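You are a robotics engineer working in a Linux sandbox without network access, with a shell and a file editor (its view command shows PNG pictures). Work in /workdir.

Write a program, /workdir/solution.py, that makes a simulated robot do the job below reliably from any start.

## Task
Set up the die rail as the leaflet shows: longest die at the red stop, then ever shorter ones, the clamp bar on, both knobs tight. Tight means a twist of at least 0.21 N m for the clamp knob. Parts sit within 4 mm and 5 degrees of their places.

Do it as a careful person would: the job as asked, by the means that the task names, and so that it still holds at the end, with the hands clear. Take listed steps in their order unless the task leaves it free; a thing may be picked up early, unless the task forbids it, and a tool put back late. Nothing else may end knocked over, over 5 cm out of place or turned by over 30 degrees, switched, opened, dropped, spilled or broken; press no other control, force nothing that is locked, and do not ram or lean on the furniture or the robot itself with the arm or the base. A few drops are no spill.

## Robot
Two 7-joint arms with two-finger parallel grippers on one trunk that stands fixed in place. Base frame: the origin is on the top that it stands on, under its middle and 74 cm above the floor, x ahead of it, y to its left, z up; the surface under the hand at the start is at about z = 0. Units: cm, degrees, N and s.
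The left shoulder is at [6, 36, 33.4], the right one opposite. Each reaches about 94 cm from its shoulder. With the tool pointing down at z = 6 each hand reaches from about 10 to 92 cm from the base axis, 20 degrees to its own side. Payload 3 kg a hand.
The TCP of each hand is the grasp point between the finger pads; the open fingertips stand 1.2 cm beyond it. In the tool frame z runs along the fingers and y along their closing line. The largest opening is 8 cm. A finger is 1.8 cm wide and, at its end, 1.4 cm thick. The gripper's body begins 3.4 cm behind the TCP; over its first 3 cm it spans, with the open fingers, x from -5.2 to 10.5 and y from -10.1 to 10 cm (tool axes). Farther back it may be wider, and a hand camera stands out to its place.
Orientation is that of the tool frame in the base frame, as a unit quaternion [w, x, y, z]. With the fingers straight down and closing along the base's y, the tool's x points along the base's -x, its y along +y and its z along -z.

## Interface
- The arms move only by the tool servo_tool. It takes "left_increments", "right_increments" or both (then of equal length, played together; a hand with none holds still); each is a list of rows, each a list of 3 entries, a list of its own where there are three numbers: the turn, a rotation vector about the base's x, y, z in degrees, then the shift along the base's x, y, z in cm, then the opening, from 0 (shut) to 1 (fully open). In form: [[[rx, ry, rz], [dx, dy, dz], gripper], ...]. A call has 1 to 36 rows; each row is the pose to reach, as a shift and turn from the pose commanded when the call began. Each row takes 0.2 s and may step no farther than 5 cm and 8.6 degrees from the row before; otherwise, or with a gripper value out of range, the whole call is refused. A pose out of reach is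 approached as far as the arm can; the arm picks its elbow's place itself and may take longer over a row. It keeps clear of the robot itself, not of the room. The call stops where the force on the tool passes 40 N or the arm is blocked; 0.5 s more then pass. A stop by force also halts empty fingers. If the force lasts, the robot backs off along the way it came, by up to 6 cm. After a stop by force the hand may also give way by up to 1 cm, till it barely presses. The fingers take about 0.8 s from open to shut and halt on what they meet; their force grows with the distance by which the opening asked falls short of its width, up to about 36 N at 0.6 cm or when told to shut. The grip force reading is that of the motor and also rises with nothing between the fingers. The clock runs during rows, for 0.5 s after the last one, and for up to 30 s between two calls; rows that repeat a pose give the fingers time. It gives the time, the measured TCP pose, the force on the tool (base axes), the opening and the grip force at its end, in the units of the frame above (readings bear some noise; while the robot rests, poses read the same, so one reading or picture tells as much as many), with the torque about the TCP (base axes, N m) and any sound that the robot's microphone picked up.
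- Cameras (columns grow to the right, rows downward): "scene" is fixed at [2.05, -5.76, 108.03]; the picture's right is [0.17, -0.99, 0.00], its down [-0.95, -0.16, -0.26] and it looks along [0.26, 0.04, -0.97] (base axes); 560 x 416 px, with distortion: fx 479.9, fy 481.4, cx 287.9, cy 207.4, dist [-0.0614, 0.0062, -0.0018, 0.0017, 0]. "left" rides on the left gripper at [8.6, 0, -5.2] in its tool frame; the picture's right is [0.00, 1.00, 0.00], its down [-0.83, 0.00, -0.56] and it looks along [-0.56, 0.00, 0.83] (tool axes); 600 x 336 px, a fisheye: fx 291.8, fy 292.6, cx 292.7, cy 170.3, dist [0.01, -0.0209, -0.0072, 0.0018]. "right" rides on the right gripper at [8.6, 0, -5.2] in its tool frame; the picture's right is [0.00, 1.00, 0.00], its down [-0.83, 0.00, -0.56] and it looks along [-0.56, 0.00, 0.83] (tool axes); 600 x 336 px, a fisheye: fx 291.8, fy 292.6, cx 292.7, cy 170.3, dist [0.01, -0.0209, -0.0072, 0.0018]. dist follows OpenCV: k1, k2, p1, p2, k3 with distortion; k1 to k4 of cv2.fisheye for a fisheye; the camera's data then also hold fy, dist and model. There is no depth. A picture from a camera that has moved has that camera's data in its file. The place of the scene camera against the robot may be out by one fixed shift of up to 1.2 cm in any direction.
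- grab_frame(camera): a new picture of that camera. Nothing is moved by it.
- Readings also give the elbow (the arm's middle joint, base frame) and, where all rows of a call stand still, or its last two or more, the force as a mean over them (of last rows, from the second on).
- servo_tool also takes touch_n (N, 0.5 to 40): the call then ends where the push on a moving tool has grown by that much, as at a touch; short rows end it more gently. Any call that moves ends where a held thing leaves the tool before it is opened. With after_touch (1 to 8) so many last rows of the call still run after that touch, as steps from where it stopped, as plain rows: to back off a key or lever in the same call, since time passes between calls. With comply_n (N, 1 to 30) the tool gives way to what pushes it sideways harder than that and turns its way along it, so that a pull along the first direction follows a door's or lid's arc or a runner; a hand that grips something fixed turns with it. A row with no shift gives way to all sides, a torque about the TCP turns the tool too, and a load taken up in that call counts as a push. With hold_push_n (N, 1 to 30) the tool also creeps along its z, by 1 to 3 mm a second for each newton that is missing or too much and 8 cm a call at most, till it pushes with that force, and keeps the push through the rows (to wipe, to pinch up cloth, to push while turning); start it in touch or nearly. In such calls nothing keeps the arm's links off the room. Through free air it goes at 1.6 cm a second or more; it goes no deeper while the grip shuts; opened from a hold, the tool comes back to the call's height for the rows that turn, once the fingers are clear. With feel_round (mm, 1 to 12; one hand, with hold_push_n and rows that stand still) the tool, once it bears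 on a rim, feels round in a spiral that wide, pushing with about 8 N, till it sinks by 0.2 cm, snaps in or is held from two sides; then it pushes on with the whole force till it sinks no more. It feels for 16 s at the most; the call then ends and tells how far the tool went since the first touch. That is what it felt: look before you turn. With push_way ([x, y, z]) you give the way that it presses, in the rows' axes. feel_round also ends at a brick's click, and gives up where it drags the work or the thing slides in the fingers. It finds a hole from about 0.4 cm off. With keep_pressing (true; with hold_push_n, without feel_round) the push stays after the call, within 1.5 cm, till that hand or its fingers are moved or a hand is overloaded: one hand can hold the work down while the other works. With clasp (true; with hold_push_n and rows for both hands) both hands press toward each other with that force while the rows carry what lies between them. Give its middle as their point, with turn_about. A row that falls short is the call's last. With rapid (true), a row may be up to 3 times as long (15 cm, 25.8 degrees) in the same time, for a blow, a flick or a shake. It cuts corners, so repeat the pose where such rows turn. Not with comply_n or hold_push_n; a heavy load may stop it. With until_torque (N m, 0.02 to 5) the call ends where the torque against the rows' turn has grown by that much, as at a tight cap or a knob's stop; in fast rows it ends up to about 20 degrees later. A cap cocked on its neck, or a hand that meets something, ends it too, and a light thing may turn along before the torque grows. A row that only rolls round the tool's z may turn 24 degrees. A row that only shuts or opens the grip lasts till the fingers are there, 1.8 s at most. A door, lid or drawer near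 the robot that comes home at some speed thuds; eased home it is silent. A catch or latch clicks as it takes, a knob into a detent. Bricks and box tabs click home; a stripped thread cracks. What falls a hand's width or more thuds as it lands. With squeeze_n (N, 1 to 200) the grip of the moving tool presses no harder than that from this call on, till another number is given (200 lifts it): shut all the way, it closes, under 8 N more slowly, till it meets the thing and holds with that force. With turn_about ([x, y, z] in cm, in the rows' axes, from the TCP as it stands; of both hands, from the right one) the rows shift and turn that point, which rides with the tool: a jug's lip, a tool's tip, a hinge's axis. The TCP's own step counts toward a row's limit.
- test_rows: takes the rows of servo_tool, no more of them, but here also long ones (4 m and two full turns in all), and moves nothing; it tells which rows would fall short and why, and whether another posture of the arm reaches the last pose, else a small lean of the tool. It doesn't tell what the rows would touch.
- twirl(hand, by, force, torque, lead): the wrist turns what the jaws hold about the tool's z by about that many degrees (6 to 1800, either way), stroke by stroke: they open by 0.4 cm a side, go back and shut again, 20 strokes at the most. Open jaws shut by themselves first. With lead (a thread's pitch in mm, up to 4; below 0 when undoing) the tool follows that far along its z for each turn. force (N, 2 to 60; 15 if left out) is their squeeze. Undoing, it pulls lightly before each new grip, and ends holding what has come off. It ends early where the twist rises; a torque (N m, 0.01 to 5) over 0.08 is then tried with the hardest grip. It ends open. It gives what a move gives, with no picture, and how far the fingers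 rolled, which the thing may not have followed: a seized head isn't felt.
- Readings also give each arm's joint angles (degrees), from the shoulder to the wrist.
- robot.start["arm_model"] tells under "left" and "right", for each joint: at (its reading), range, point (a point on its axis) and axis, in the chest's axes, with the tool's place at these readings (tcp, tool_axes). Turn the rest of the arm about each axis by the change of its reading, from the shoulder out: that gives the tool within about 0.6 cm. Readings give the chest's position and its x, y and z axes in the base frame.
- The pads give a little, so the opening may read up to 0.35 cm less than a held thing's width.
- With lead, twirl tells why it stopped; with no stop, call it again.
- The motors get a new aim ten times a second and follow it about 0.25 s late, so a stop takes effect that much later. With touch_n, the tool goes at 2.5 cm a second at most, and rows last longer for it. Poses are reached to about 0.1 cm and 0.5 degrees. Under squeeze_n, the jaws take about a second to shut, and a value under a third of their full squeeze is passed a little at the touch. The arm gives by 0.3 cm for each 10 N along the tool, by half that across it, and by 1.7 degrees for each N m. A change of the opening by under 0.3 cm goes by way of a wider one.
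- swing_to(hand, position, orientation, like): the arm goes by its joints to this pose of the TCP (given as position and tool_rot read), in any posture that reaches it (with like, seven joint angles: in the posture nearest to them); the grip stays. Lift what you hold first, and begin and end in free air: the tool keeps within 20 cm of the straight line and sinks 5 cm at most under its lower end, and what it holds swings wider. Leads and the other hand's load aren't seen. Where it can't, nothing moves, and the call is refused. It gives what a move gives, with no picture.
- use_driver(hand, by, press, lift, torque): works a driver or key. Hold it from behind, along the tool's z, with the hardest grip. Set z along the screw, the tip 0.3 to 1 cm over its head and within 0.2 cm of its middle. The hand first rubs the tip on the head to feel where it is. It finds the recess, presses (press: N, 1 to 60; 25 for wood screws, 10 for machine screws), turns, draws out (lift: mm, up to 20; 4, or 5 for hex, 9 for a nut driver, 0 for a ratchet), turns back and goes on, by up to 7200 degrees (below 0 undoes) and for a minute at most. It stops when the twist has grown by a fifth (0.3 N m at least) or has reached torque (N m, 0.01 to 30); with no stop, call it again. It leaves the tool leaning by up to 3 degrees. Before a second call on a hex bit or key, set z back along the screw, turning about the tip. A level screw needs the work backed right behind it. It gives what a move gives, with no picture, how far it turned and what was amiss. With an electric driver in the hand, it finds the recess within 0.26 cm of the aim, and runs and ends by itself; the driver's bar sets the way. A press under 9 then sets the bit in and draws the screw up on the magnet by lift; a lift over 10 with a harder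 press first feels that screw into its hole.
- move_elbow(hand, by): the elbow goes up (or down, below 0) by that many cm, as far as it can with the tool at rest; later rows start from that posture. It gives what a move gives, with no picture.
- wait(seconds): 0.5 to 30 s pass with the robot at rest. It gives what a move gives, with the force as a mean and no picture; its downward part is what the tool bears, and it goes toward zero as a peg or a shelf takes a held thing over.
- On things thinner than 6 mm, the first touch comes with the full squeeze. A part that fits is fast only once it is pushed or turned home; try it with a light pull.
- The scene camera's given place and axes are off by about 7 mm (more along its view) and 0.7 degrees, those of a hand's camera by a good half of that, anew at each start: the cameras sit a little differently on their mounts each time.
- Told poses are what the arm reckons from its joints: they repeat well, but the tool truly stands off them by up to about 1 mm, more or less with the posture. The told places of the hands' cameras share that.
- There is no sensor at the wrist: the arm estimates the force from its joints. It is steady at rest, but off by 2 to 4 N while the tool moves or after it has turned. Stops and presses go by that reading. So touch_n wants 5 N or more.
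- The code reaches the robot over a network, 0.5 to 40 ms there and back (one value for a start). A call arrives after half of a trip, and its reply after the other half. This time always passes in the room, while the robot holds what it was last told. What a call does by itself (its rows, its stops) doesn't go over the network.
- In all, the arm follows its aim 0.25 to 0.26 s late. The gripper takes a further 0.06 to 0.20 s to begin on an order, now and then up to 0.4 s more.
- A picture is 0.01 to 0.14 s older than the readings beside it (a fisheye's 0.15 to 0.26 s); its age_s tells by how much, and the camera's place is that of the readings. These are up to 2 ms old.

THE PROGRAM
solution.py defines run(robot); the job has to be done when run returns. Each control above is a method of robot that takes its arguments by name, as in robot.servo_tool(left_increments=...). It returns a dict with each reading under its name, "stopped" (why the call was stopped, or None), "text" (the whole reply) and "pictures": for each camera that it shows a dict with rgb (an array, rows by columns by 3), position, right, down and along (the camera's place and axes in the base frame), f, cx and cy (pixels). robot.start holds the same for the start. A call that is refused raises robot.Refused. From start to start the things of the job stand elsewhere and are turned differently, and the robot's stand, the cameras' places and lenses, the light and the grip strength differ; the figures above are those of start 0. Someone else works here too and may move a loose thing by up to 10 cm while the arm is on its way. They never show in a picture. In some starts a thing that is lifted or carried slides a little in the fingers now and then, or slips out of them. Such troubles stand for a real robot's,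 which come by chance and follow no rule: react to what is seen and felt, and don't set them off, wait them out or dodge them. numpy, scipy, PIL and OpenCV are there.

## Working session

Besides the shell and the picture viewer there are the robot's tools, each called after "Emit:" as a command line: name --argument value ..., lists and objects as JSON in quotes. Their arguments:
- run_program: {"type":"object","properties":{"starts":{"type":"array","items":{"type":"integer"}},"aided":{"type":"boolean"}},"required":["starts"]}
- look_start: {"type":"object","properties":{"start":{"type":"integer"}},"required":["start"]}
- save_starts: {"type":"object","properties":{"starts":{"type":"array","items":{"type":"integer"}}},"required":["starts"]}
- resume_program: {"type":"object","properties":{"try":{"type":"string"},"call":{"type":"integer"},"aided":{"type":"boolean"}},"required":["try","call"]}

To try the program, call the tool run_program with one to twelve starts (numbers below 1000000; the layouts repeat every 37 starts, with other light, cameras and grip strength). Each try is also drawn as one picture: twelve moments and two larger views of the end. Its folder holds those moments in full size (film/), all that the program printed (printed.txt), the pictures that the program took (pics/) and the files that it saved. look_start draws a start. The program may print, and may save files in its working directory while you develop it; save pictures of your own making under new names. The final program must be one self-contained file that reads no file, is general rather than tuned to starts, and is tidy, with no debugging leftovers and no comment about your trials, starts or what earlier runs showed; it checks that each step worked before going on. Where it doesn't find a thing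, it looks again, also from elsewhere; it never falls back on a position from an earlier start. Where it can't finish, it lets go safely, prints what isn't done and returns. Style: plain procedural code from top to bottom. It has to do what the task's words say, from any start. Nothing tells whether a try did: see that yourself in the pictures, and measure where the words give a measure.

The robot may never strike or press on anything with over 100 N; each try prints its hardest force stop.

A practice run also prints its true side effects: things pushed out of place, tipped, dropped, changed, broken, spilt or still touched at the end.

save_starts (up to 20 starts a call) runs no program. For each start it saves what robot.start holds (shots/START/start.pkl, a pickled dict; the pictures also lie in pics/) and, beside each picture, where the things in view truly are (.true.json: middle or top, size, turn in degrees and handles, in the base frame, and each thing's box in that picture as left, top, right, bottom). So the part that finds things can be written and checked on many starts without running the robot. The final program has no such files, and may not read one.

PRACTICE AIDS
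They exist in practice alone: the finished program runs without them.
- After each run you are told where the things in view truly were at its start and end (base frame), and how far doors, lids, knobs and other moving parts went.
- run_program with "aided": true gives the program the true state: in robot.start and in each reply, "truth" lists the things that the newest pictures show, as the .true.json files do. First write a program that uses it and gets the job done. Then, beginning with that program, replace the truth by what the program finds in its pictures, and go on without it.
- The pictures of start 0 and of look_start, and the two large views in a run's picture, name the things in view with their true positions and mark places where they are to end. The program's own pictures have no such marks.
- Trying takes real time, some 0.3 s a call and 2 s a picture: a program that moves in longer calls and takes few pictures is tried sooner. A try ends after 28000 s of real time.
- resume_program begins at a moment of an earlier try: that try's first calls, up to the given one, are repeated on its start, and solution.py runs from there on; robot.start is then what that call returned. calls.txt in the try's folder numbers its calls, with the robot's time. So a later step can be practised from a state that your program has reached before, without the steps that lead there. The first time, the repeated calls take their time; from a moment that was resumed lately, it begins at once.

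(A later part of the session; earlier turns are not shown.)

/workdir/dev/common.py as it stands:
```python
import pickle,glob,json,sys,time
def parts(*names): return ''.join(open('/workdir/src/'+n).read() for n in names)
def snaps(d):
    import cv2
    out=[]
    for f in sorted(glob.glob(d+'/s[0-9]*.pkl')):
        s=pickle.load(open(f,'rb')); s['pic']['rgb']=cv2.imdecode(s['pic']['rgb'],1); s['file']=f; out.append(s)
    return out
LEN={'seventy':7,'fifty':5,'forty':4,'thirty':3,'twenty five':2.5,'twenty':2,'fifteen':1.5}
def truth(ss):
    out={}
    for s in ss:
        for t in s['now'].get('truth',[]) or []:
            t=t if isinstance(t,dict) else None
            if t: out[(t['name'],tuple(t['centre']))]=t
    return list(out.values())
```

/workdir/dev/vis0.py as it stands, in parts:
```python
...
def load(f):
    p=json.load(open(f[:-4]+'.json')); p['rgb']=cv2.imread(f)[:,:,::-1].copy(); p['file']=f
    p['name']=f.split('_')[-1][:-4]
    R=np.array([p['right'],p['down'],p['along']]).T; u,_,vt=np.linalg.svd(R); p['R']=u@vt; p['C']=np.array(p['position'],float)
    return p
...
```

```bash
cd /workdir; cat src/p4_find.py; cat dev/t4.py
```

```text
# ---------------------------------------------------------------- finding things by their silhouettes

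GRID = np.stack(np.meshgrid(np.arange(6, 72, 0.5), np.arange(-90, 90, 0.5), [0], indexing="ij"), -1)[:, :, 0]
RESTS = {"foot": np.eye(4), "side": turn("x", 102.3), "end": turn("y", 90), "head": turn("x", 180)}


def votes(views, images, height):
    """For each spot of the table, at a height: the mean of the images there, and how many show it."""
    seen = np.array([sample(view, image, GRID + (0, 0, height)) for view, image in zip(views, images)])
    count = (~np.isnan(seen)).sum(0)
    return (np.nansum(seen, 0) / np.maximum(count, 1)).astype(np.float32), count


def peaks(score, least, apart, most):
    """The best spots of a map over the table."""
    score, found = score.copy(), []
    while len(found) < most and score.max() > least:
        found.append(GRID.reshape(-1, 3)[score.argmax()])
        score[norm(GRID - found[-1], axis=2) < apart] = -np.inf
    return found


def gains(views, images, corners):
    """For many trial shapes: the sum of the images within their silhouettes."""
    total = np.zeros(len(corners))
    for view, image in zip(views, images):
        pixels = project(view, corners)
        low = np.maximum(np.floor(pixels.min((0, 1, 2))).astype(int) - 1, 0)
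        high = np.ceil(pixels.max((0, 1, 2))).astype(int) + 2
        patch = image[low[1]:max(high[1], 0), low[0]:max(high[0], 0)].astype(np.float32)
        if not patch.any():
            continue
        zoom = 2 if patch.size < 12000 else 1
        patch = cv2.resize(patch, None, fx=zoom, fy=zoom) / zoom ** 2
        for i, trial in enumerate((pixels - low + 0.5) * zoom - 0.5):
            mask = paint(np.zeros(patch.shape, np.uint8), trial)
            total[i] += cv2.mean(patch, mask)[0] * cv2.countNonZero(mask)
    return total


def climb(views, images, build, starts, spread, tops=1, rounds=12):
    """Search for the values for which build(values) covers most of the images; returns it and that gain."""
    shapes = {}

    def corners(values):
        thing = build(values)
        if thing["kind"] == "die":
            parts = boxes(thing)
            return carry(thing["pose"], np.where(CORNERS, parts[:, 1:], parts[:, :1]))
        if not shapes:
            shapes["long"] = pieces(boxes(thing)[:4], 9)
        return carry(thing["pose"], shapes["long"])

    def scores(trials):
        return gains(views, images, np.array([corners(values) for values in trials]))

    starts = np.array(starts, float)
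    results = []
    for values in starts[np.argsort(-scores(starts))[:tops]]:
        for size in np.geomspace(1, 0.08, rounds):
            steps = state["random"].normal(0, size, (7, len(values))) * spread
            trials = np.vstack([values, values + steps, values - steps])
            score = scores(trials)
            values = trials[score.argmax()]
        results.append((score.max(), values))
    gain, values = max(results, key=lambda result: result[0])
    return build(values), gain


def filled(views, images, thing):
    """The mean of the images within the silhouette of a thing."""
    values = np.concatenate([image[silhouette(view, [thing]) & view["open"]] for view, image in zip(views, images)])
    return values.mean() if len(values) > 30 else -1


def standing(kind, values):
    return {"kind": kind, "pose": shift(*values[:2]) @ turn("z", values[2])}


def resting_die(rest, values, floor=0.0):
    """A die in one of its ways to rest, from x, y, its turn and its length."""
    die = {"kind": "die", "length": float(np.clip(values[3], 1.3, 7.3)), "rest": rest, "pose": RESTS[rest]}
    parts = boxes(die)
    lowest = carry(die["pose"], np.where(CORNERS, parts[:, 1:], parts[:, :1]))[..., 2].min()
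    middle = centre(die)
    die["pose"] = (shift(*values[:2], floor - lowest) @ turn("z", values[2])
                   @ shift(-middle[0], -middle[1]) @ die["pose"])
    return die


def slotted_die(host, values):
    """A die in the slot of the rail or of a holder, from its place along it and its length."""
    height = SEAT_Z if host["kind"] == "rail" else 1.0
    return {"kind": "die", "length": float(np.clip(values[1], 1.3, 7.3)), "rest": "foot", "slot": host["kind"],
            "pose": host["pose"] @ shift(0, np.clip(values[0], -12, 12), height) @ turn("z", 90)}


def find_table(views):
    """Which spots of the grid are table top."""
    solid, count = votes(views, [view["solid"] for view in views], 0)
    blue = grown(grown((solid < 0.3) & (count > 0), -2), 2)
    hull = cv2.convexHull(np.argwhere(blue)[:, ::-1].astype(np.int32))
    return cv2.fillConvexPoly(np.zeros(blue.shape, np.uint8), hull, 1) > 0


def unexplained(view, things):
    """The pixels whose rays end on the table and meet none of the things."""
    rays, _ = pixel_rays(view)
    eye = camera_pose(view)[:3, 3]
    ground = eye[:2] - rays[..., :2] * eye[2] / np.minimum(rays[..., 2:], -1e-3)
    cells = np.clip(np.round((ground - GRID[0, 0, :2]) / 0.5).astype(int), 0, np.array(GRID.shape[:2]) - 1)
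    inner = grown(np.pad(state["table"], 1), -2)[1:-1, 1:-1]
    free = view["open"] & inner[cells[..., 0], cells[..., 1]] & ~grown(silhouette(view, things), 1)
    for thing in things:
        if thing["kind"] == "leaflet":
            prop = carry(thing["pose"] @ turn("y", -LEAFLET_LEAN), pieces([((4, -22, 0), (21, 22, 7)),
                                                                           ((11, -22, 0), (21, 22, 26))], 9))
            free &= ~outline(view, prop) & ~grown(silhouette(view, [thing]), 5)
    return free


def find_rail(views):
    images = [np.where(view["open"], 2 * view["solid"] * (1 - view["yellow"]) - 1, 0) for view in views]
    red, _ = votes(views, [view["red"] for view in views], STOP_TOP - 0.2)
    best = (None, 0)
    for spot in peaks(cv2.blur(red, (3, 3)), 0.25, 3, 5):
        starts = [(*(spot[:2] - spin(2, angle)[:2, :2] @ (0.7, 13.5)), angle) for angle in range(-40, 41, 8)]
        found = climb(views, images, lambda values: standing("rail", values), starts, (0.5, 0.7, 3), rounds=8)
        stop = carry(found[0]["pose"], (0.7, 13.5, 0))
        if found[1] > best[1] and norm(stop - spot) < 2 and filled(views, images, found[0]) > 0.6:
            best = found
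    return best[0]


def find_leaflet(views, known):
    def build(values):
        leaflet = standing("leaflet", values)
        return {**leaflet, "pose": leaflet["pose"] @ turn("y", LEAFLET_LEAN)}

    images = [np.where(view["open"] & ~silhouette(view, known),
                       np.where(view["light"] > 1.1, view["solid"], 0.3 * view["solid"]) * 2 - 1, 0) for view in views]
    starts = [(x, y, 0) for x in range(44, 66, 5) for y in range(-45, 46, 9)]
    leaflet, _ = climb(views, images, build, starts, (2, 3, 6), rounds=16)
    return leaflet if filled(views, images, leaflet) > 0.2 else None


def find_bar(views, known):
    images = [np.where(view["open"] & ~silhouette(view, known), 2 * view["yellow"] - 1, 0) for view in views]
    heights = (BAR_THICKNESS, RAIL_TOP + 1.3, RIB_TOP + 1, STUD_TOP + 1, SEAT_Z + DIE_HEIGHT + 1)
    best = (None, 0)
    for height in heights:
        yellow, count = votes(views, images, height)
        spots = GRID[grown((yellow > 0.2) & (count > 0), -1)][:, :2]
        if len(spots) < 60:
            continue
        start = (*spots.mean(0), heading(np.linalg.eigh(np.cov(spots.T))[1][:, 0]))

        def build(values):
            pose = shift(*values[:2], height - BAR_THICKNESS) @ turn("z", wrap(values[2], 180))
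            return {"kind": "bar", "pose": pose}

        found = climb(views, images, build, [start], (0.4, 1, 1), rounds=10)
        if found[1] > best[1]:
            best = found
    return best[0] if best[0] and filled(views, images, best[0]) > 0.4 else None


def find_knobs(views, known):
    free = [view["open"] & ~grown(silhouette(view, known), 1) for view in views]
    red, _ = votes(views, [np.where(mask, view["red"], np.nan) for view, mask in zip(views, free)], KNOB_HEIGHT)
    knobs = []
    for spot in peaks(cv2.blur(red, (3, 3)), 0.45, 2.5, 2):
        fits = [fit_edges(views, standing("knob", (*spot[:2], angle)), slid, (1, 1, 30), (3, 2, 2), known)
                for angle in (0, 20, 40)]
        knobs.append(max(fits, key=lambda fit: fit[1])[0])
    return knobs


def find_holders(views, known):
    holders = []
    while len(holders) < 3:
        images = [np.where(unexplained(view, known + holders),
                           view["solid"] * np.where(view["light"] < 0.8, 2, 1.3) - 1, np.nan) for view in views]
        dark, _ = votes(views, images, 2)
        images = [np.nan_to_num(image) for image in images]
        spots = peaks(cv2.blur(dark, (9, 9)), 0.2, 6, 3)
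        starts = [(*(spot[:2] + spin(2, angle)[:2, 1] * along), angle)
                  for spot in spots for angle in range(-90, 90, 12) for along in (-6, 0, 6)]
        if not starts:
            break
        holder, _ = climb(views, images, lambda values: standing("holder", values), starts, (1, 2, 5), 2, 14)
        if filled(views, images, holder) < 0.45:
            break
        holders.append(fit_edges(views, holder, slid, (0.3, 0.3, 1), (2, 2), known)[0])
    return holders


def die_evidence(view, known):
    """Per pixel: how much better a die explains it than what is known so far."""
    image = np.where(unexplained(view, known), 2 * view["solid"] - 1, 0)
    rest = grown(silhouette(view, [thing for thing in known if thing["kind"] != "holder"]), 1)
    for holder in [thing for thing in known if thing["kind"] == "holder"]:
        mask = grown(silhouette(view, [holder]), -1) & view["open"] & ~rest
        if mask.sum() > 100:
            lighter = view["light"] / np.percentile(view["light"][mask], 55)
            image[mask] = np.clip((lighter[mask] - 1.3) * 2.5, -0.5, 1)
    return image


def nearest_views(views, point, count):
    seeing = [view for view in views if not np.isnan(sample(view, view["solid"], point))]
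    return sorted(seeing, key=lambda view: norm(camera_pose(view)[:3, 3] - point))[:count]


def find_dies(views, known, most):
    """Dies on the table and in slots, the plainest first; their lengths are as measured."""
    dies, searched = [], {}
    while len(dies) < most:
        for view in views:
            view["evidence"] = die_evidence(view, known + dies)
        images = [np.where(view["evidence"] != 0, view["evidence"], np.nan) for view in views]
        maps = [votes(views, images, height) for height in (1, 2.2, 4, 5.5)]
        score = np.max([cv2.blur(np.where(count > 1, mean, -1), (3, 3)) for mean, count in maps], 0)
        spots = [tuple(spot) for spot in peaks(np.where(state["table"], score, -1), 0.2, 3.5, 9)]
        for spot in spots:
            if not any(norm(np.subtract(spot, old)) < 2 for old in searched):
                searched[spot] = die_at(nearest_views(views, np.add(spot, (0, 0, 2)), 6), spot, known + dies)
        options = [found for found in searched.values() if found]
        if not options:
            break
        dies.append(max(options, key=lambda found: found[1])[0])
        searched = {spot: found for spot, found in searched.items() if norm(spot - centre(dies[-1])) > 9}
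    return dies


def die_at(views, spot, known):
    """The die that best explains the pictures about a spot, with its gain; None if there is none."""
    images = [view["evidence"] for view in views]
    options = []
    for rest in RESTS:
        starts = [(*spot[:2], angle, length) for length in (2, 3.5, 6)
                  for angle in range(0, 180 if rest in ("foot", "head") else 360, 20)]
        options.append(climb(views, images, lambda values: resting_die(rest, values), starts, (0.7, 0.7, 14, 0.7), 2))
    solid = obstacles(known)
    options = [(die, gain) for die, gain in options
               if cloud_gap(carry(die["pose"], box_surface(boxes(die), 1)), solid) > -0.4]
    for host in [thing for thing in known if thing["kind"] in ("holder", "rail")]:
        across, along, _ = carry(inv(host["pose"]), spot)
        if abs(across) < 3 and abs(along) < 14:
            starts = [(along + off, length) for off in range(-3, 4) for length in DIE_LENGTHS]
            options.append(climb(views, images, lambda values: slotted_die(host, values), starts, (0.5, 0.5), 2))
    if not options:
        return None
    die, gain = max(options, key=lambda option: option[1] * (0.95 if option[0]["rest"] == "head" else 1))
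    pixels = sum((silhouette(view, [die]) & (view["evidence"] != 0)).sum() for view in views)
    return (die, gain) if gain > 0.35 * pixels and gain > 150 else None
from common import *
exec(parts('p0_head.py','p1_arm.py','p2_plan.py','p3_see.py','p4_find.py'))
def views_of(ss):
    V=[]
    for s in ss: state['now']=s['now']; V.append(read_picture(s['hand'],s['pic']))
    return V
def overlay(view,things):
    im=cv2.resize(np.where(view['open'][...,None],view['rgb'],view['rgb']*.5).astype(np.uint8),None,fx=1.5,fy=1.5)
    for t in things:
        m=cv2.resize(silhouette(view,[t]).astype(np.uint8),None,fx=1.5,fy=1.5); cv2.drawContours(im,cv2.findContours(m,cv2.RETR_EXTERNAL,1)[0],-1,(0,255,0),1)
    return im[::-1,::-1,::-1]
if __name__=='__main__':
  for d in sys.argv[1:]:
    ss=snaps('../runs/'+d)[:10]; T=truth(ss); t0=time.time()
    state.update(mount={h:np.zeros(6) for h in HANDS},calibrated=False,random=np.random.default_rng(0))
    V=views_of(ss); state['table']=find_table(V); t1=time.time()
    rail=find_rail(V); rail,err=calibrate(V,rail,[]); t2=time.time(); state['calibrated']=True; V=views_of(ss)
    print(d,'rail',rail['pose'][:2,3].round(2),heading(rail['pose'][:,0]).round(2),round(err,2),{h:m.round(2) for h,m in state['mount'].items()})
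    K=[rail]; K.append(find_leaflet(V,K)); K.append(find_bar(V,K)); K+=find_knobs(V,K); K+=find_holders(V,K); t3=time.time()
    K+=find_dies(V,K,7); print('  times',np.diff([t0,t1,t2,t3,time.time()]).round(1))
    for k in K[1:]:
        c=centre(k); tt=min([t for t in T if t['name'].endswith(k['kind'])],key=lambda t:norm(c-t['centre']))
        print('  ',k['kind'],k.get('rest',''),k.get('slot',''),round(k.get('length',0),2),(c-tt['centre']).round(2),'yaw',heading(k['pose'][:,0]).round(1),'|',tt['name'][:12],tt['yaw'],tt['tilt'])
    cv2.imwrite('v.png',np.vstack([np.hstack([overlay(V[i],K) for i in r]) for r in ((1,2),(6,8))]))
```

```bash
cd /workdir/dev; cat tab.py mont.py; python3 tab.py | head -120
```

```text
import json,sys
short={'seventy':'70','fifty':'50','forty':'40','thirty':'30','twenty five':'25','twenty':'20','fifteen':'15'}
def things(s):
    out={}
    for c in ('scene','left','right'):
        for t in json.load(open(f'/workdir/shots/{s}/pics/000_{c}.true.json'))['things']:
            out[(t['name'],tuple(t['centre']))]=t
    return list(out.values())
if __name__=='__main__':
  for s in range(37):
    L=[]
    for t in things(s):
        n=t['name'].replace(' millimetre die','')
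        n=short.get(n,n.split()[-1][:4])
        c=t['centre']
        L.append(f"{n}({c[0]:.0f},{c[1]:.0f},{c[2]:.1f}|{t['yaw']:.0f}"+(f"/t{t['tilt']}" if t['tilt'] else '')+")")
    print(s,' '.join(L))
import cv2,numpy as np,glob,sys
def mont(fs,out='/workdir/dev/v.png',cols=2,sc=1.5,flip=True):
    ims=[]
    for f in fs:
        im=cv2.imread(f)
        if flip and 'scene' not in f: im=im[::-1,::-1]
        im=cv2.resize(im,(int(600*sc),int(336*sc)),interpolation=cv2.INTER_CUBIC)
        cv2.putText(im,f.split('/')[-1],(5,20),0,.6,(0,255,255),2); ims.append(im)
    while len(ims)%cols: ims.append(ims[0]*0)
    cv2.imwrite(out,np.vstack([np.hstack(ims[i:i+cols]) for i in range(0,len(ims),cols)]))
if __name__=='__main__':
    d=sys.argv[1]; fs=[f for f in sorted(glob.glob(d+'/pics/*.png')) if not f.split('/')[-1].startswith('000')]
    idx=eval(sys.argv[2]); cols=int(sys.argv[3]) if len(sys.argv)>3 else 2
    mont([fs[i] for i in idx if i<len(fs)],cols=cols,sc=3/cols)
0 70(23,32,2.6|118) 50(19,-34,2.6|-110) 40(27,20,2.6|116) 30(27,-43,2.6|-31) 25(26,-22,1.3|157/t90) 20(21,45,1.0|1/t90) 15(49,-36,2.6|-167) bar(15,-2,0.5|83) knob(45,7,1.2|-91) knob(46,-12,1.2|72) leaf(61,6,13.3|-94) hold(35,34,1.1|-90) hold(35,-34,1.1|-90)
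1 70(18,27,2.6|-165) 50(40,-29,2.6|-180) 40(27,26,2.6|-114) 30(44,-50,2.6|-55) 25(25,-26,2.6|-109) 20(21,38,2.6|98) 15(56,-31,2.6|97) bar(21,4,0.5|84) knob(50,2,1.2|128) knob(46,-15,1.2|122) leaf(67,3,13.3|-87) hold(35,34,1.1|-90) hold(34,-34,1.1|-96)
2 70(32,39,3.6|-82) 50(43,-26,1.3|-30/t102) 40(39,20,2.6|56) 30(41,-37,2.6|-4) 25(28,-23,2.6|-166) 20(45,43,2.6|-55) 15(25,-35,2.6|44) bar(23,-5,0.5|-91) knob(46,3,1.2|-138) knob(42,-16,1.2|-124) leaf(64,-5,13.3|-82) hold(32,38,1.1|-82) hold(35,-34,1.1|-90)
3 70(43,23,2.6|-4) 50(44,-28,2.6|111) 40(16,11,2.6|108) 30(22,-31,2.6|-34) 25(50,-14,2.6|151) 20(26,32,2.6|14) 15(53,-39,2.6|20) bar(26,-4,0.5|-90) knob(50,9,1.2|-167) knob(43,-7,1.2|97) leaf(66,-5,13.3|-85) hold(35,-34,1.1|-90) hold(35,34,1.1|-90)
4 70(18,24,2.6|44) 50(42,-37,2.6|-161) 40(29,28,2.6|-151) 30(26,-30,2.6|-124) 25(50,-16,2.6|-10) 20(32,51,2.6|142) 15(21,-30,2.6|94) bar(14,-6,0.5|-91) knob(41,17,1.2|-94) knob(47,3,1.2|-131) hold(35,34,1.1|-90) leaf(65,2,13.3|-87) hold(35,-34,1.1|-90)
5 70(15,8,2.6|-98) 50(43,-53,3.6|-61) 40(28,8,2.6|145) 30(24,-65,2.6|-67) 25(40,-39,2.6|-51) 20(22,27,2.6|4) 15(19,-53,2.6|148) bar(24,-18,0.5|-82) knob(41,-16,1.2|66) knob(42,-25,1.2|11) hold(44,-55,1.1|-61) leaf(66,-12,13.3|-95)
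6 70(23,42,2.6|145) 50(40,-18,3.6|-97) 40(34,29,2.6|-145) 30(44,-38,2.6|-109) 25(26,-19,2.6|1) 20(53,45,1.0|101/t90) 15(22,-29,2.6|104) knob(42,-2,1.2|-108) knob(50,-20,1.2|-117) hold(44,32,1.1|-94) leaf(62,9,13.3|-86) hold(39,-21,1.1|-97)
7 70(26,36,2.6|-82) 50(15,-19,2.6|-1) 40(48,32,2.6|71) 30(23,-50,2.6|103) 25(20,-13,2.6|133) 20(42,44,2.6|-58) 15(30,-39,2.6|-75) bar(20,10,0.5|87) knob(46,5,1.2|19) knob(43,-4,1.2|-4) leaf(64,2,13.3|-96) hold(35,34,1.1|-90)
8 70(30,40,3.6|-90) 50(40,-25,3.6|-78) 40(38,31,2.6|127) 30(21,-48,2.6|-65) 25(31,-18,2.6|138) 15(20,-24,2.6|44) bar(12,2,0.5|98) knob(40,18,1.2|-146) knob(35,-11,1.2|-156) leaf(61,13,13.3|-87) hold(30,38,1.1|-90) hold(41,-28,1.1|-78)
9 70(25,34,2.6|-87) 50(48,-16,3.6|-90) 40(35,32,3.6|-103) 30(31,-45,2.6|112) 25(34,-20,2.6|77) 20(38,48,3.6|-103) 15(37,-32,2.6|-153) bar(24,9,0.5|-97) knob(42,5,1.2|-84) knob(42,-5,1.2|-180) leaf(64,-2,13.3|-83) hold(48,-18,1.1|-90) hold(36,40,1.1|-103)
10 70(23,31,2.6|-39) 50(27,-27,2.6|-57) 40(45,21,2.6|-134) 30(16,-45,2.6|-134) 25(43,-23,2.6|119) 20(42,38,2.6|129) 15(42,-42,2.6|-164) bar(20,0,0.5|87) knob(44,9,1.2|-121) knob(43,-3,1.2|20) leaf(65,-6,13.3|-96) hold(35,-34,1.1|-90) hold(35,34,1.1|-90)
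11 70(20,21,2.6|-158) 50(27,-34,2.6|-146) 40(42,23,2.6|118) 30(18,-50,2.6|55) 25(54,-25,2.6|154) 20(23,39,2.6|32) 15(45,-37,2.6|-25) bar(22,-8,0.5|-93) knob(48,14,1.2|54) knob(49,1,1.2|160) leaf(65,9,13.3|-96) hold(35,-34,1.1|-90) hold(35,34,1.1|-90)
12 70(23,32,2.6|73) 50(35,-31,3.6|-90) 40(18,20,2.6|131) 30(29,-30,2.6|-60) 25(24,-23,2.6|-155) 20(43,28,2.6|48) 15(47,-32,2.6|46) bar(14,-7,0.5|-85) knob(42,0,1.2|-120) knob(42,-8,1.2|-107) leaf(66,1,13.3|-97) hold(35,-34,1.1|-90) hold(35,34,1.1|-90)
13 70(33,44,1.3|58/t102) 50(15,-12,2.6|-28) 40(42,33,3.6|-85) 30(22,-24,2.6|109) 25(22,-9,2.6|-173) 20(29,54,2.6|-147) 15(28,-16,2.6|9) bar(18,18,0.5|88) knob(41,19,1.2|153) knob(48,-1,1.2|-50) leaf(68,7,13.3|-93) hold(42,40,1.1|-85)
14 70(44,42,2.6|-141) 50(56,-17,2.6|-148) 40(26,32,2.6|167) 30(25,-34,2.6|-80) 25(17,-18,2.6|86) 20(35,64,1.0|-114/t90) 15(23,-26,2.6|-115) bar(22,7,0.5|-78) knob(41,12,1.2|-106) knob(48,1,1.2|-17) leaf(66,10,13.3|-86) hold(35,48,1.1|-94) hold(35,-24,1.1|-90)
15 70(15,22,2.6|112) 50(24,-33,1.3|-102/t102) 40(25,9,2.6|-12) 30(37,-57,2.6|50) 25(25,-26,2.6|-109) 20(29,47,1.0|14/t90) 15(26,-38,2.6|0) bar(15,-7,0.5|-105) knob(43,10,1.2|-166) knob(43,-14,1.2|140) leaf(61,1,13.3|-102) hold(35,-38,1.1|-90) hold(34,30,1.1|-88)
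16 70(22,20,2.6|157) 50(35,-31,3.6|-90) 40(25,28,2.6|151) 30(43,-46,2.6|80) 25(22,-30,2.6|-159) 20(29,44,2.6|-136) 15(28,-27,2.6|-129) bar(15,-4,0.5|77) knob(44,10,1.2|133) knob(45,3,1.2|-95) hold(35,34,1.1|-90) leaf(62,-7,13.3|-86) hold(35,-34,1.1|-90)
17 70(40,35,1.3|-71/t102) 50(34,-34,2.6|-144) 40(46,18,2.6|80) 30(41,-46,3.6|-94) 20(38,50,2.6|-128) 15(42,-41,3.6|-94) knob(46,2,1.2|-102) knob(41,-5,1.2|94) leaf(60,9,13.3|-94) hold(42,-37,1.1|-94) hold(32,33,1.1|-83)
18 70(18,24,2.6|12) 50(43,-16,2.6|71) 40(26,33,2.6|157) 30(47,-41,2.6|-80) 25(27,-14,2.6|80) 20(27,55,2.6|76) 15(25,-29,2.6|-57) bar(25,8,0.5|-90) knob(41,7,1.2|133) knob(46,-4,1.2|-75) leaf(64,5,13.3|-88) hold(35,34,1.1|-90) hold(35,-34,1.1|-90)
19 70(19,11,2.6|-94) 50(48,-51,2.6|-31) 40(28,10,2.6|-23) 30(52,-63,2.6|6) 25(49,-38,2.6|-88) 20(41,27,2.6|-139) 15(20,-44,2.6|-46) bar(20,-18,0.5|99) knob(44,-5,1.2|-26) knob(41,-14,1.2|149) hold(35,-54,1.1|-90) leaf(65,-23,13.3|-94) hold(35,14,1.1|-90)
20 70(22,28,2.6|-98) 50(40,-28,3.6|-116) 40(43,21,2.6|0) 30(22,-36,1.3|-78/t102) 25(14,-22,2.6|28) 20(44,44,2.6|-97) 15(22,-25,2.6|165) bar(21,2,0.5|103) knob(46,15,1.2|52) knob(44,-6,1.2|-113) leaf(68,4,13.3|-93) hold(39,-30,1.1|-116) hold(35,34,1.1|-90)
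21 70(27,40,2.6|-67) 50(35,-28,2.6|-151) 40(24,28,2.6|31) 30(28,-36,2.6|50) 25(28,-22,2.6|-61) 20(27,49,2.6|59) 15(45,-39,3.6|-90) bar(19,2,0.5|-88) knob(42,14,1.2|-60) knob(48,-4,1.2|-131) leaf(64,-2,13.3|-94) hold(35,34,1.1|-90) hold(45,-36,1.1|-90)
22 70(44,36,3.6|-80) 50(33,-30,2.6|164) 40(37,11,2.6|-103) 30(22,-27,1.3|144/t102) 25(23,-20,2.6|-25) 20(43,52,1.3|-57/t102) 15(42,-27,3.6|-96) bar(17,-4,0.5|-96) knob(45,12,1.2|-162) knob(39,1,1.2|-57) leaf(60,10,13.3|-89) hold(44,35,1.1|-80) hold(42,-24,1.1|-96)
23 70(17,17,2.6|-104) 50(52,-29,2.6|104) 40(51,30,1.3|170/t102) 30(47,-37,2.6|-126) 25(25,-23,2.6|-40) 20(19,38,2.6|154) 15(28,-35,2.6|-12) bar(26,1,0.5|-89) knob(48,-2,1.2|116) knob(48,-10,1.2|-173) leaf(66,-1,13.3|-95) hold(42,32,1.1|-68) hold(35,-34,1.1|-90)
24 70(24,33,2.6|10) 50(48,-36,3.6|-128) 40(43,21,2.6|79) 30(22,-46,2.6|-171) 25(27,-32,2.6|5) 20(46,35,2.6|-7) 15(29,-37,2.6|50) bar(18,2,0.5|-113) knob(46,4,1.2|35) knob(42,-7,1.2|91) hold(46,-38,1.1|-128) leaf(64,1,13.3|-86) hold(35,28,1.1|-90)
25 70(36,34,3.6|-85) 50(35,-36,3.6|-90) 40(36,26,3.6|-85) 30(38,-56,2.6|123) 25(22,-36,2.6|42) 20(24,31,2.6|88) 15(42,-41,2.6|77) bar(21,-11,0.5|-93) knob(42,-11,1.2|-64) knob(45,-23,1.2|164) leaf(61,2,13.3|-84) hold(35,-38,1.1|-90) hold(36,33,1.1|-85)
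26 70(14,12,2.6|-1) 50(17,-47,2.6|171) 40(24,-1,2.6|176) 30(30,-69,2.6|84) 25(25,-49,2.6|-24) 20(25,24,2.6|-138) 15(43,-63,2.6|-46) bar(21,-26,0.5|-97) knob(42,-17,1.2|-97) knob(40,-23,1.2|-118) leaf(66,-16,13.3|-91)
27 70(18,26,2.6|118) 50(44,-33,3.6|-87) 40(26,12,2.6|-75) 30(35,-30,2.6|101) 25(24,-24,2.6|156) 20(23,36,2.6|121) 15(32,-38,2.6|175) bar(22,0,0.5|-82) knob(42,9,1.2|-23) knob(37,-23,1.2|77) leaf(61,10,13.3|-90) hold(44,-36,1.1|-87)
28 70(21,25,2.6|-75) 50(35,-31,3.6|-92) 40(41,18,2.6|-84) 30(39,-48,2.6|19) 25(51,-26,2.6|175) 20(42,32,2.6|168) 15(24,-34,2.6|112) bar(18,-5,0.5|104) knob(44,6,1.2|-81) knob(46,-22,1.2|-114) leaf(62,9,13.3|-86) hold(34,-33,1.1|-92) hold(35,34,1.1|-90)
29 70(41,6,3.6|-78) 50(22,-50,2.6|-96) 40(23,3,2.6|36) 30(17,-68,2.6|157) 25(35,-43,3.6|-89) 20(21,11,2.6|64) 15(22,-62,2.6|-68) bar(16,-13,0.5|91) knob(39,-23,1.2|82) knob(44,-39,1.2|46) leaf(60,-27,13.3|-88) hold(35,-52,1.1|-89) hold(41,5,1.1|-78)
30 70(44,45,2.6|112) 50(41,-9,2.6|122) 40(48,37,2.6|145) 30(43,-34,2.6|-163) 25(25,-10,2.6|-105) 20(19,52,2.6|-89) 15(22,-29,2.6|150) bar(14,8,0.5|92) knob(48,14,1.2|-39) knob(46,-2,1.2|59) leaf(64,6,13.3|-84) hold(35,44,1.1|-90) hold(35,-24,1.1|-90)
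31 70(22,31,2.6|-98) 50(21,-26,2.6|13) 40(41,29,2.6|-8) 30(27,-42,2.6|-109) 25(25,-7,2.6|24) 20(19,43,2.6|109) 15(29,-26,2.6|-15) bar(12,2,0.5|-99) knob(46,13,1.2|53) knob(42,2,1.2|62) leaf(65,-6,13.3|-86) hold(35,34,1.1|-90)
32 70(40,38,3.6|-72) 50(22,-26,2.6|160) 40(20,24,1.3|30/t102) 30(40,-52,1.3|174/t102) 25(39,-16,2.6|142) 20(19,30,1.0|42/t90) 15(27,-36,2.6|-134) bar(22,1,0.5|-91) knob(48,19,1.2|103) knob(44,6,1.2|-104) leaf(65,-2,13.3|-85) hold(40,37,1.1|-72) hold(40,-36,1.1|-64)
33 70(25,38,3.6|-108) 50(17,-23,1.3|160/t102) 40(49,12,2.6|33) 30(33,-50,2.6|-121) 25(26,-24,1.3|-85/t102) 20(41,44,2.6|86) 15(37,-36,3.6|-77) bar(13,2,0.5|78) knob(49,-1,1.2|-11) knob(45,-14,1.2|60) leaf(65,-8,13.3|-89) hold(36,-33,1.1|-77) hold(24,37,1.1|-108)
34 70(20,24,2.6|-140) 50(35,-31,3.6|-90) 40(30,21,2.6|-154) 30(39,-49,2.6|-160) 25(24,-21,2.6|91) 20(30,51,1.0|-26/t90) 15(26,-30,2.6|84) bar(14,-7,0.5|82) knob(41,2,1.2|40) knob(43,-6,1.2|-11) leaf(59,-4,13.3|-88) hold(35,34,1.1|-90) hold(35,-34,1.1|-90)
35 70(21,59,2.6|-87) 50(26,-8,2.6|51) 40(41,44,2.6|-141) 30(26,-26,2.6|80) 25(28,-0,2.6|-126) 20(29,67,2.6|-82) 15(18,-3,2.6|-79) bar(25,23,0.5|85) knob(44,33,1.2|96) knob(40,12,1.2|57) leaf(65,30,13.3|-87) hold(35,54,1.1|-90) hold(35,-14,1.1|-90)
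36 70(43,31,3.6|-62) 50(17,-40,2.6|87) 40(20,16,2.6|85) 30(54,-42,2.6|88) 25(44,-23,2.6|98) 20(30,35,2.6|-61) 15(52,-34,2.6|113) bar(20,-8,0.5|89) knob(42,8,1.2|-124) knob(45,-6,1.2|10) hold(43,30,1.1|-62) leaf(62,-9,13.3|-86) hold(35,-38,1.1|-90)
```

View /workdir/start0/pics/000_scene.png

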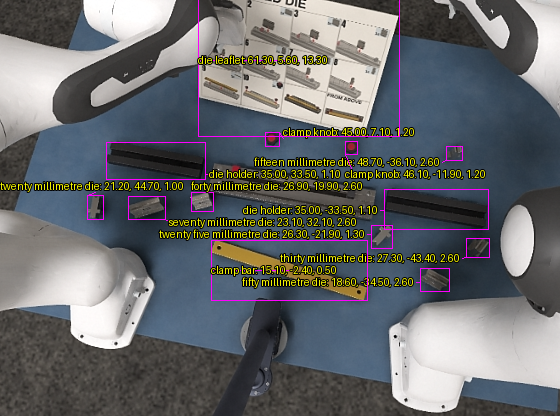

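View /workdir/dev/v.png

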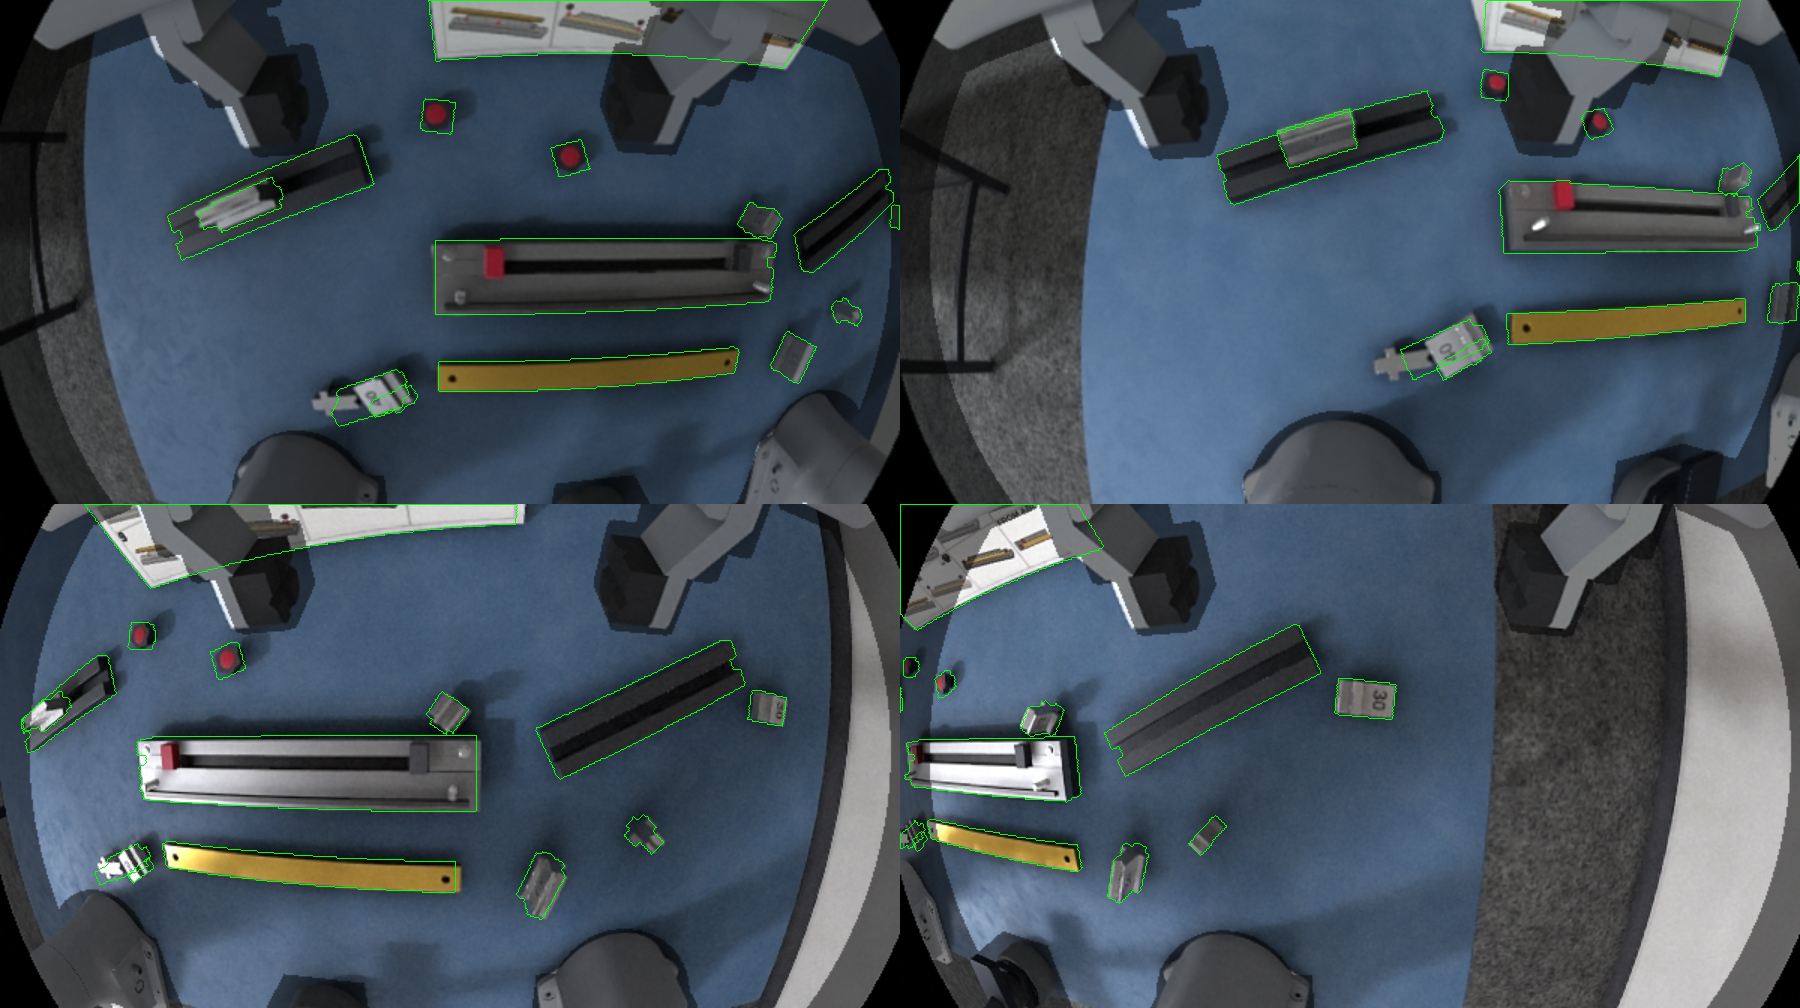

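```bash
cd /workdir/dev; python3 t4.py 008_start32 008_start33 008_start22; python3 - <<'E'
import json
print(json.load(open('/workdir/shots/32/pics/000_scene.true.json'))['things'][:3])
E
ls ../runs/007_start0; python3 mont.py ../runs/007_start0 "[10,11]" 2
```

```text
008_start32 rail [33.64  0.35] 0.0 0.35 {'left': array([ 0.2 ,  0.23, -0.64, -0.23, -0.  ,  0.42]), 'right': array([-0.2 , -0.25, -0.35,  0.13, -0.13, -0.23])}
  times [0.4 0.5 2.9 7.5]
   leaflet   0 [-1.88  0.54 -0.15] yaw 4.7 | die leaflet -85.0 0
   bar   0 [-0.38  0.51  0.  ] yaw -0.5 | clamp bar -91.0 0
   knob   0 [-0.34  0.34  0.  ] yaw 17.3 | clamp knob -104.0 0
   knob   0 [-0.33  0.33  0.  ] yaw -7.8 | clamp knob 103.0 0
   holder   0 [-0.39  0.14  0.  ] yaw 25.6 | die holder -64.0 0
   holder   0 [-0.21  0.29  0.  ] yaw 18.0 | die holder -72.0 0
   die foot  7.17 [-0.66  1.95  1.3 ] yaw 112.2 | forty millim 30.0 102
   die foot  4.97 [-0.34  0.29  0.  ] yaw 158.1 | fifty millim 160.0 0
   die foot holder 7.02 [-0.26  0.46  0.  ] yaw 108.0 | seventy mill -72.0 0
   die side  3.24 [-0.28  0.06  0.04] yaw -6.3 | thirty milli 174.0 102
   die foot  2.56 [-0.37  0.25  0.  ] yaw 146.4 | twenty five  142.0 0
   die foot  1.6 [-0.33  0.18  0.  ] yaw 47.0 | fifteen mill -134.0 0
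   die side  1.3 [-1.7  -0.22  0.04] yaw -149.5 | forty millim 30.0 102
008_start33 rail [33.71  0.04] 0.01 0.21 {'left': array([-0.28,  0.15,  0.22, -0.05, -0.17, -0.3 ]), 'right': array([ 0.29, -0.26,  0.91,  0.21, -0.  ,  0.25])}
  times [0.4 0.6 3.  7.1]
   leaflet   0 [-1.85  0.35 -0.15] yaw 0.5 | die leaflet -89.0 0
   bar   0 [-0.35  0.03  0.  ] yaw -12.5 | clamp bar 78.0 0
   knob   0 [-0.27  0.06  0.  ] yaw 0.6 | clamp knob 60.0 0
   knob   0 [-0.27 -0.    0.  ] yaw -9.6 | clamp knob -11.0 0
   holder   0 [-0.3  -0.06  0.  ] yaw 13.4 | die holder -77.0 0
   holder   0 [-0.26  0.18  0.  ] yaw -17.7 | die holder -108.0 0
   die side  5.07 [-0.24  0.09  0.04] yaw 69.4 | fifty millim 160.0 102
   die foot  3.9 [-0.11  0.06  0.  ] yaw 33.9 | forty millim 33.0 0
   die side  2.65 [-0.34 -0.06  0.04] yaw -87.0 | twenty five  -85.0 102
   die foot  2.69 [-0.29 -0.12  0.  ] yaw 170.7 | thirty milli -121.0 0
   die foot  1.82 [-0.14  0.2   0.  ] yaw 81.5 | twenty milli 86.0 0
008_start22 rail [28.72 -0.29] 0.0 0.35 {'left': array([-0.02,  0.01,  0.03, -0.04, -0.06,  0.41]), 'right': array([ 0.01, -0.17, -0.4 ,  0.15,  0.22, -0.23])}
  times [0.3 0.6 2.6 6.8]
   leaflet   0 [-2.   -0.38 -0.15] yaw 0.1 | die leaflet -89.0 0
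   bar   0 [-0.12 -0.34  0.  ] yaw -5.5 | clamp bar -96.0 0
   knob   0 [-0.32 -0.29  0.  ] yaw 22.5 | clamp knob -162.0 0
   knob   0 [-0.26 -0.34  0.  ] yaw 47.3 | clamp knob -57.0 0
   holder   0 [-0.31 -0.13  0.  ] yaw -6.1 | die holder -96.0 0
   holder   0 [-0.2  -0.34  0.  ] yaw 10.2 | die holder -80.0 0
   die foot holder 7.01 [-0.2  -0.25  0.  ] yaw 100.2 | seventy mill -80.0 0
   die foot  4.9 [-0.23 -0.17  0.  ] yaw -14.2 | fifty millim 164.0 0
   die side  3.06 [-0.19 -0.19  0.04] yaw 144.2 | thirty milli 144.0 102
   die foot  3.82 [-0.21 -0.2   0.  ] yaw 76.3 | forty millim -103.0 0
   die foot  2.56 [-0.19 -0.28  0.  ] yaw 156.0 | twenty five  -25.0 0
   die side  2.26 [-0.06 -0.2   0.04] yaw 123.7 | twenty milli -57.0 102
[{'name': 'seventy millimetre die', 'centre': [40.2, 37.8, 3.6], 'size': [7.0, 3.0, 5.2], 'yaw': -72.0, 'tilt': 0, 'foot_top_z': [1.0, 6.2], 'box': [78, 167, 118, 197]}, {'name': 'fifty millimetre die', 'centre': [21.5, -25.8, 2.6], 'size': [5.0, 3.0, 5.2], 'yaw': 160.0, 'tilt': 0, 'foot_top_z': [0.0, 5.2], 'box': [397, 203, 414, 234]}, {'name': 'forty millimetre die', 'centre': [20.4, 24.5, 1.3], 'size': [4.0, 3.0, 5.2], 'yaw': 30.0, 'tilt': 102, 'foot_top_z': [-0.7, 3.4], 'box': [155, 248, 187, 280]}]
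calls.txt
film
film.png
pics
printed.txt
s001.pkl
s002.pkl
s003.pkl
s004.pkl
s005.pkl
s006.pkl
s007.pkl
s008.pkl
s009.pkl
s010.pkl
s011post.pkl
solution.py
```

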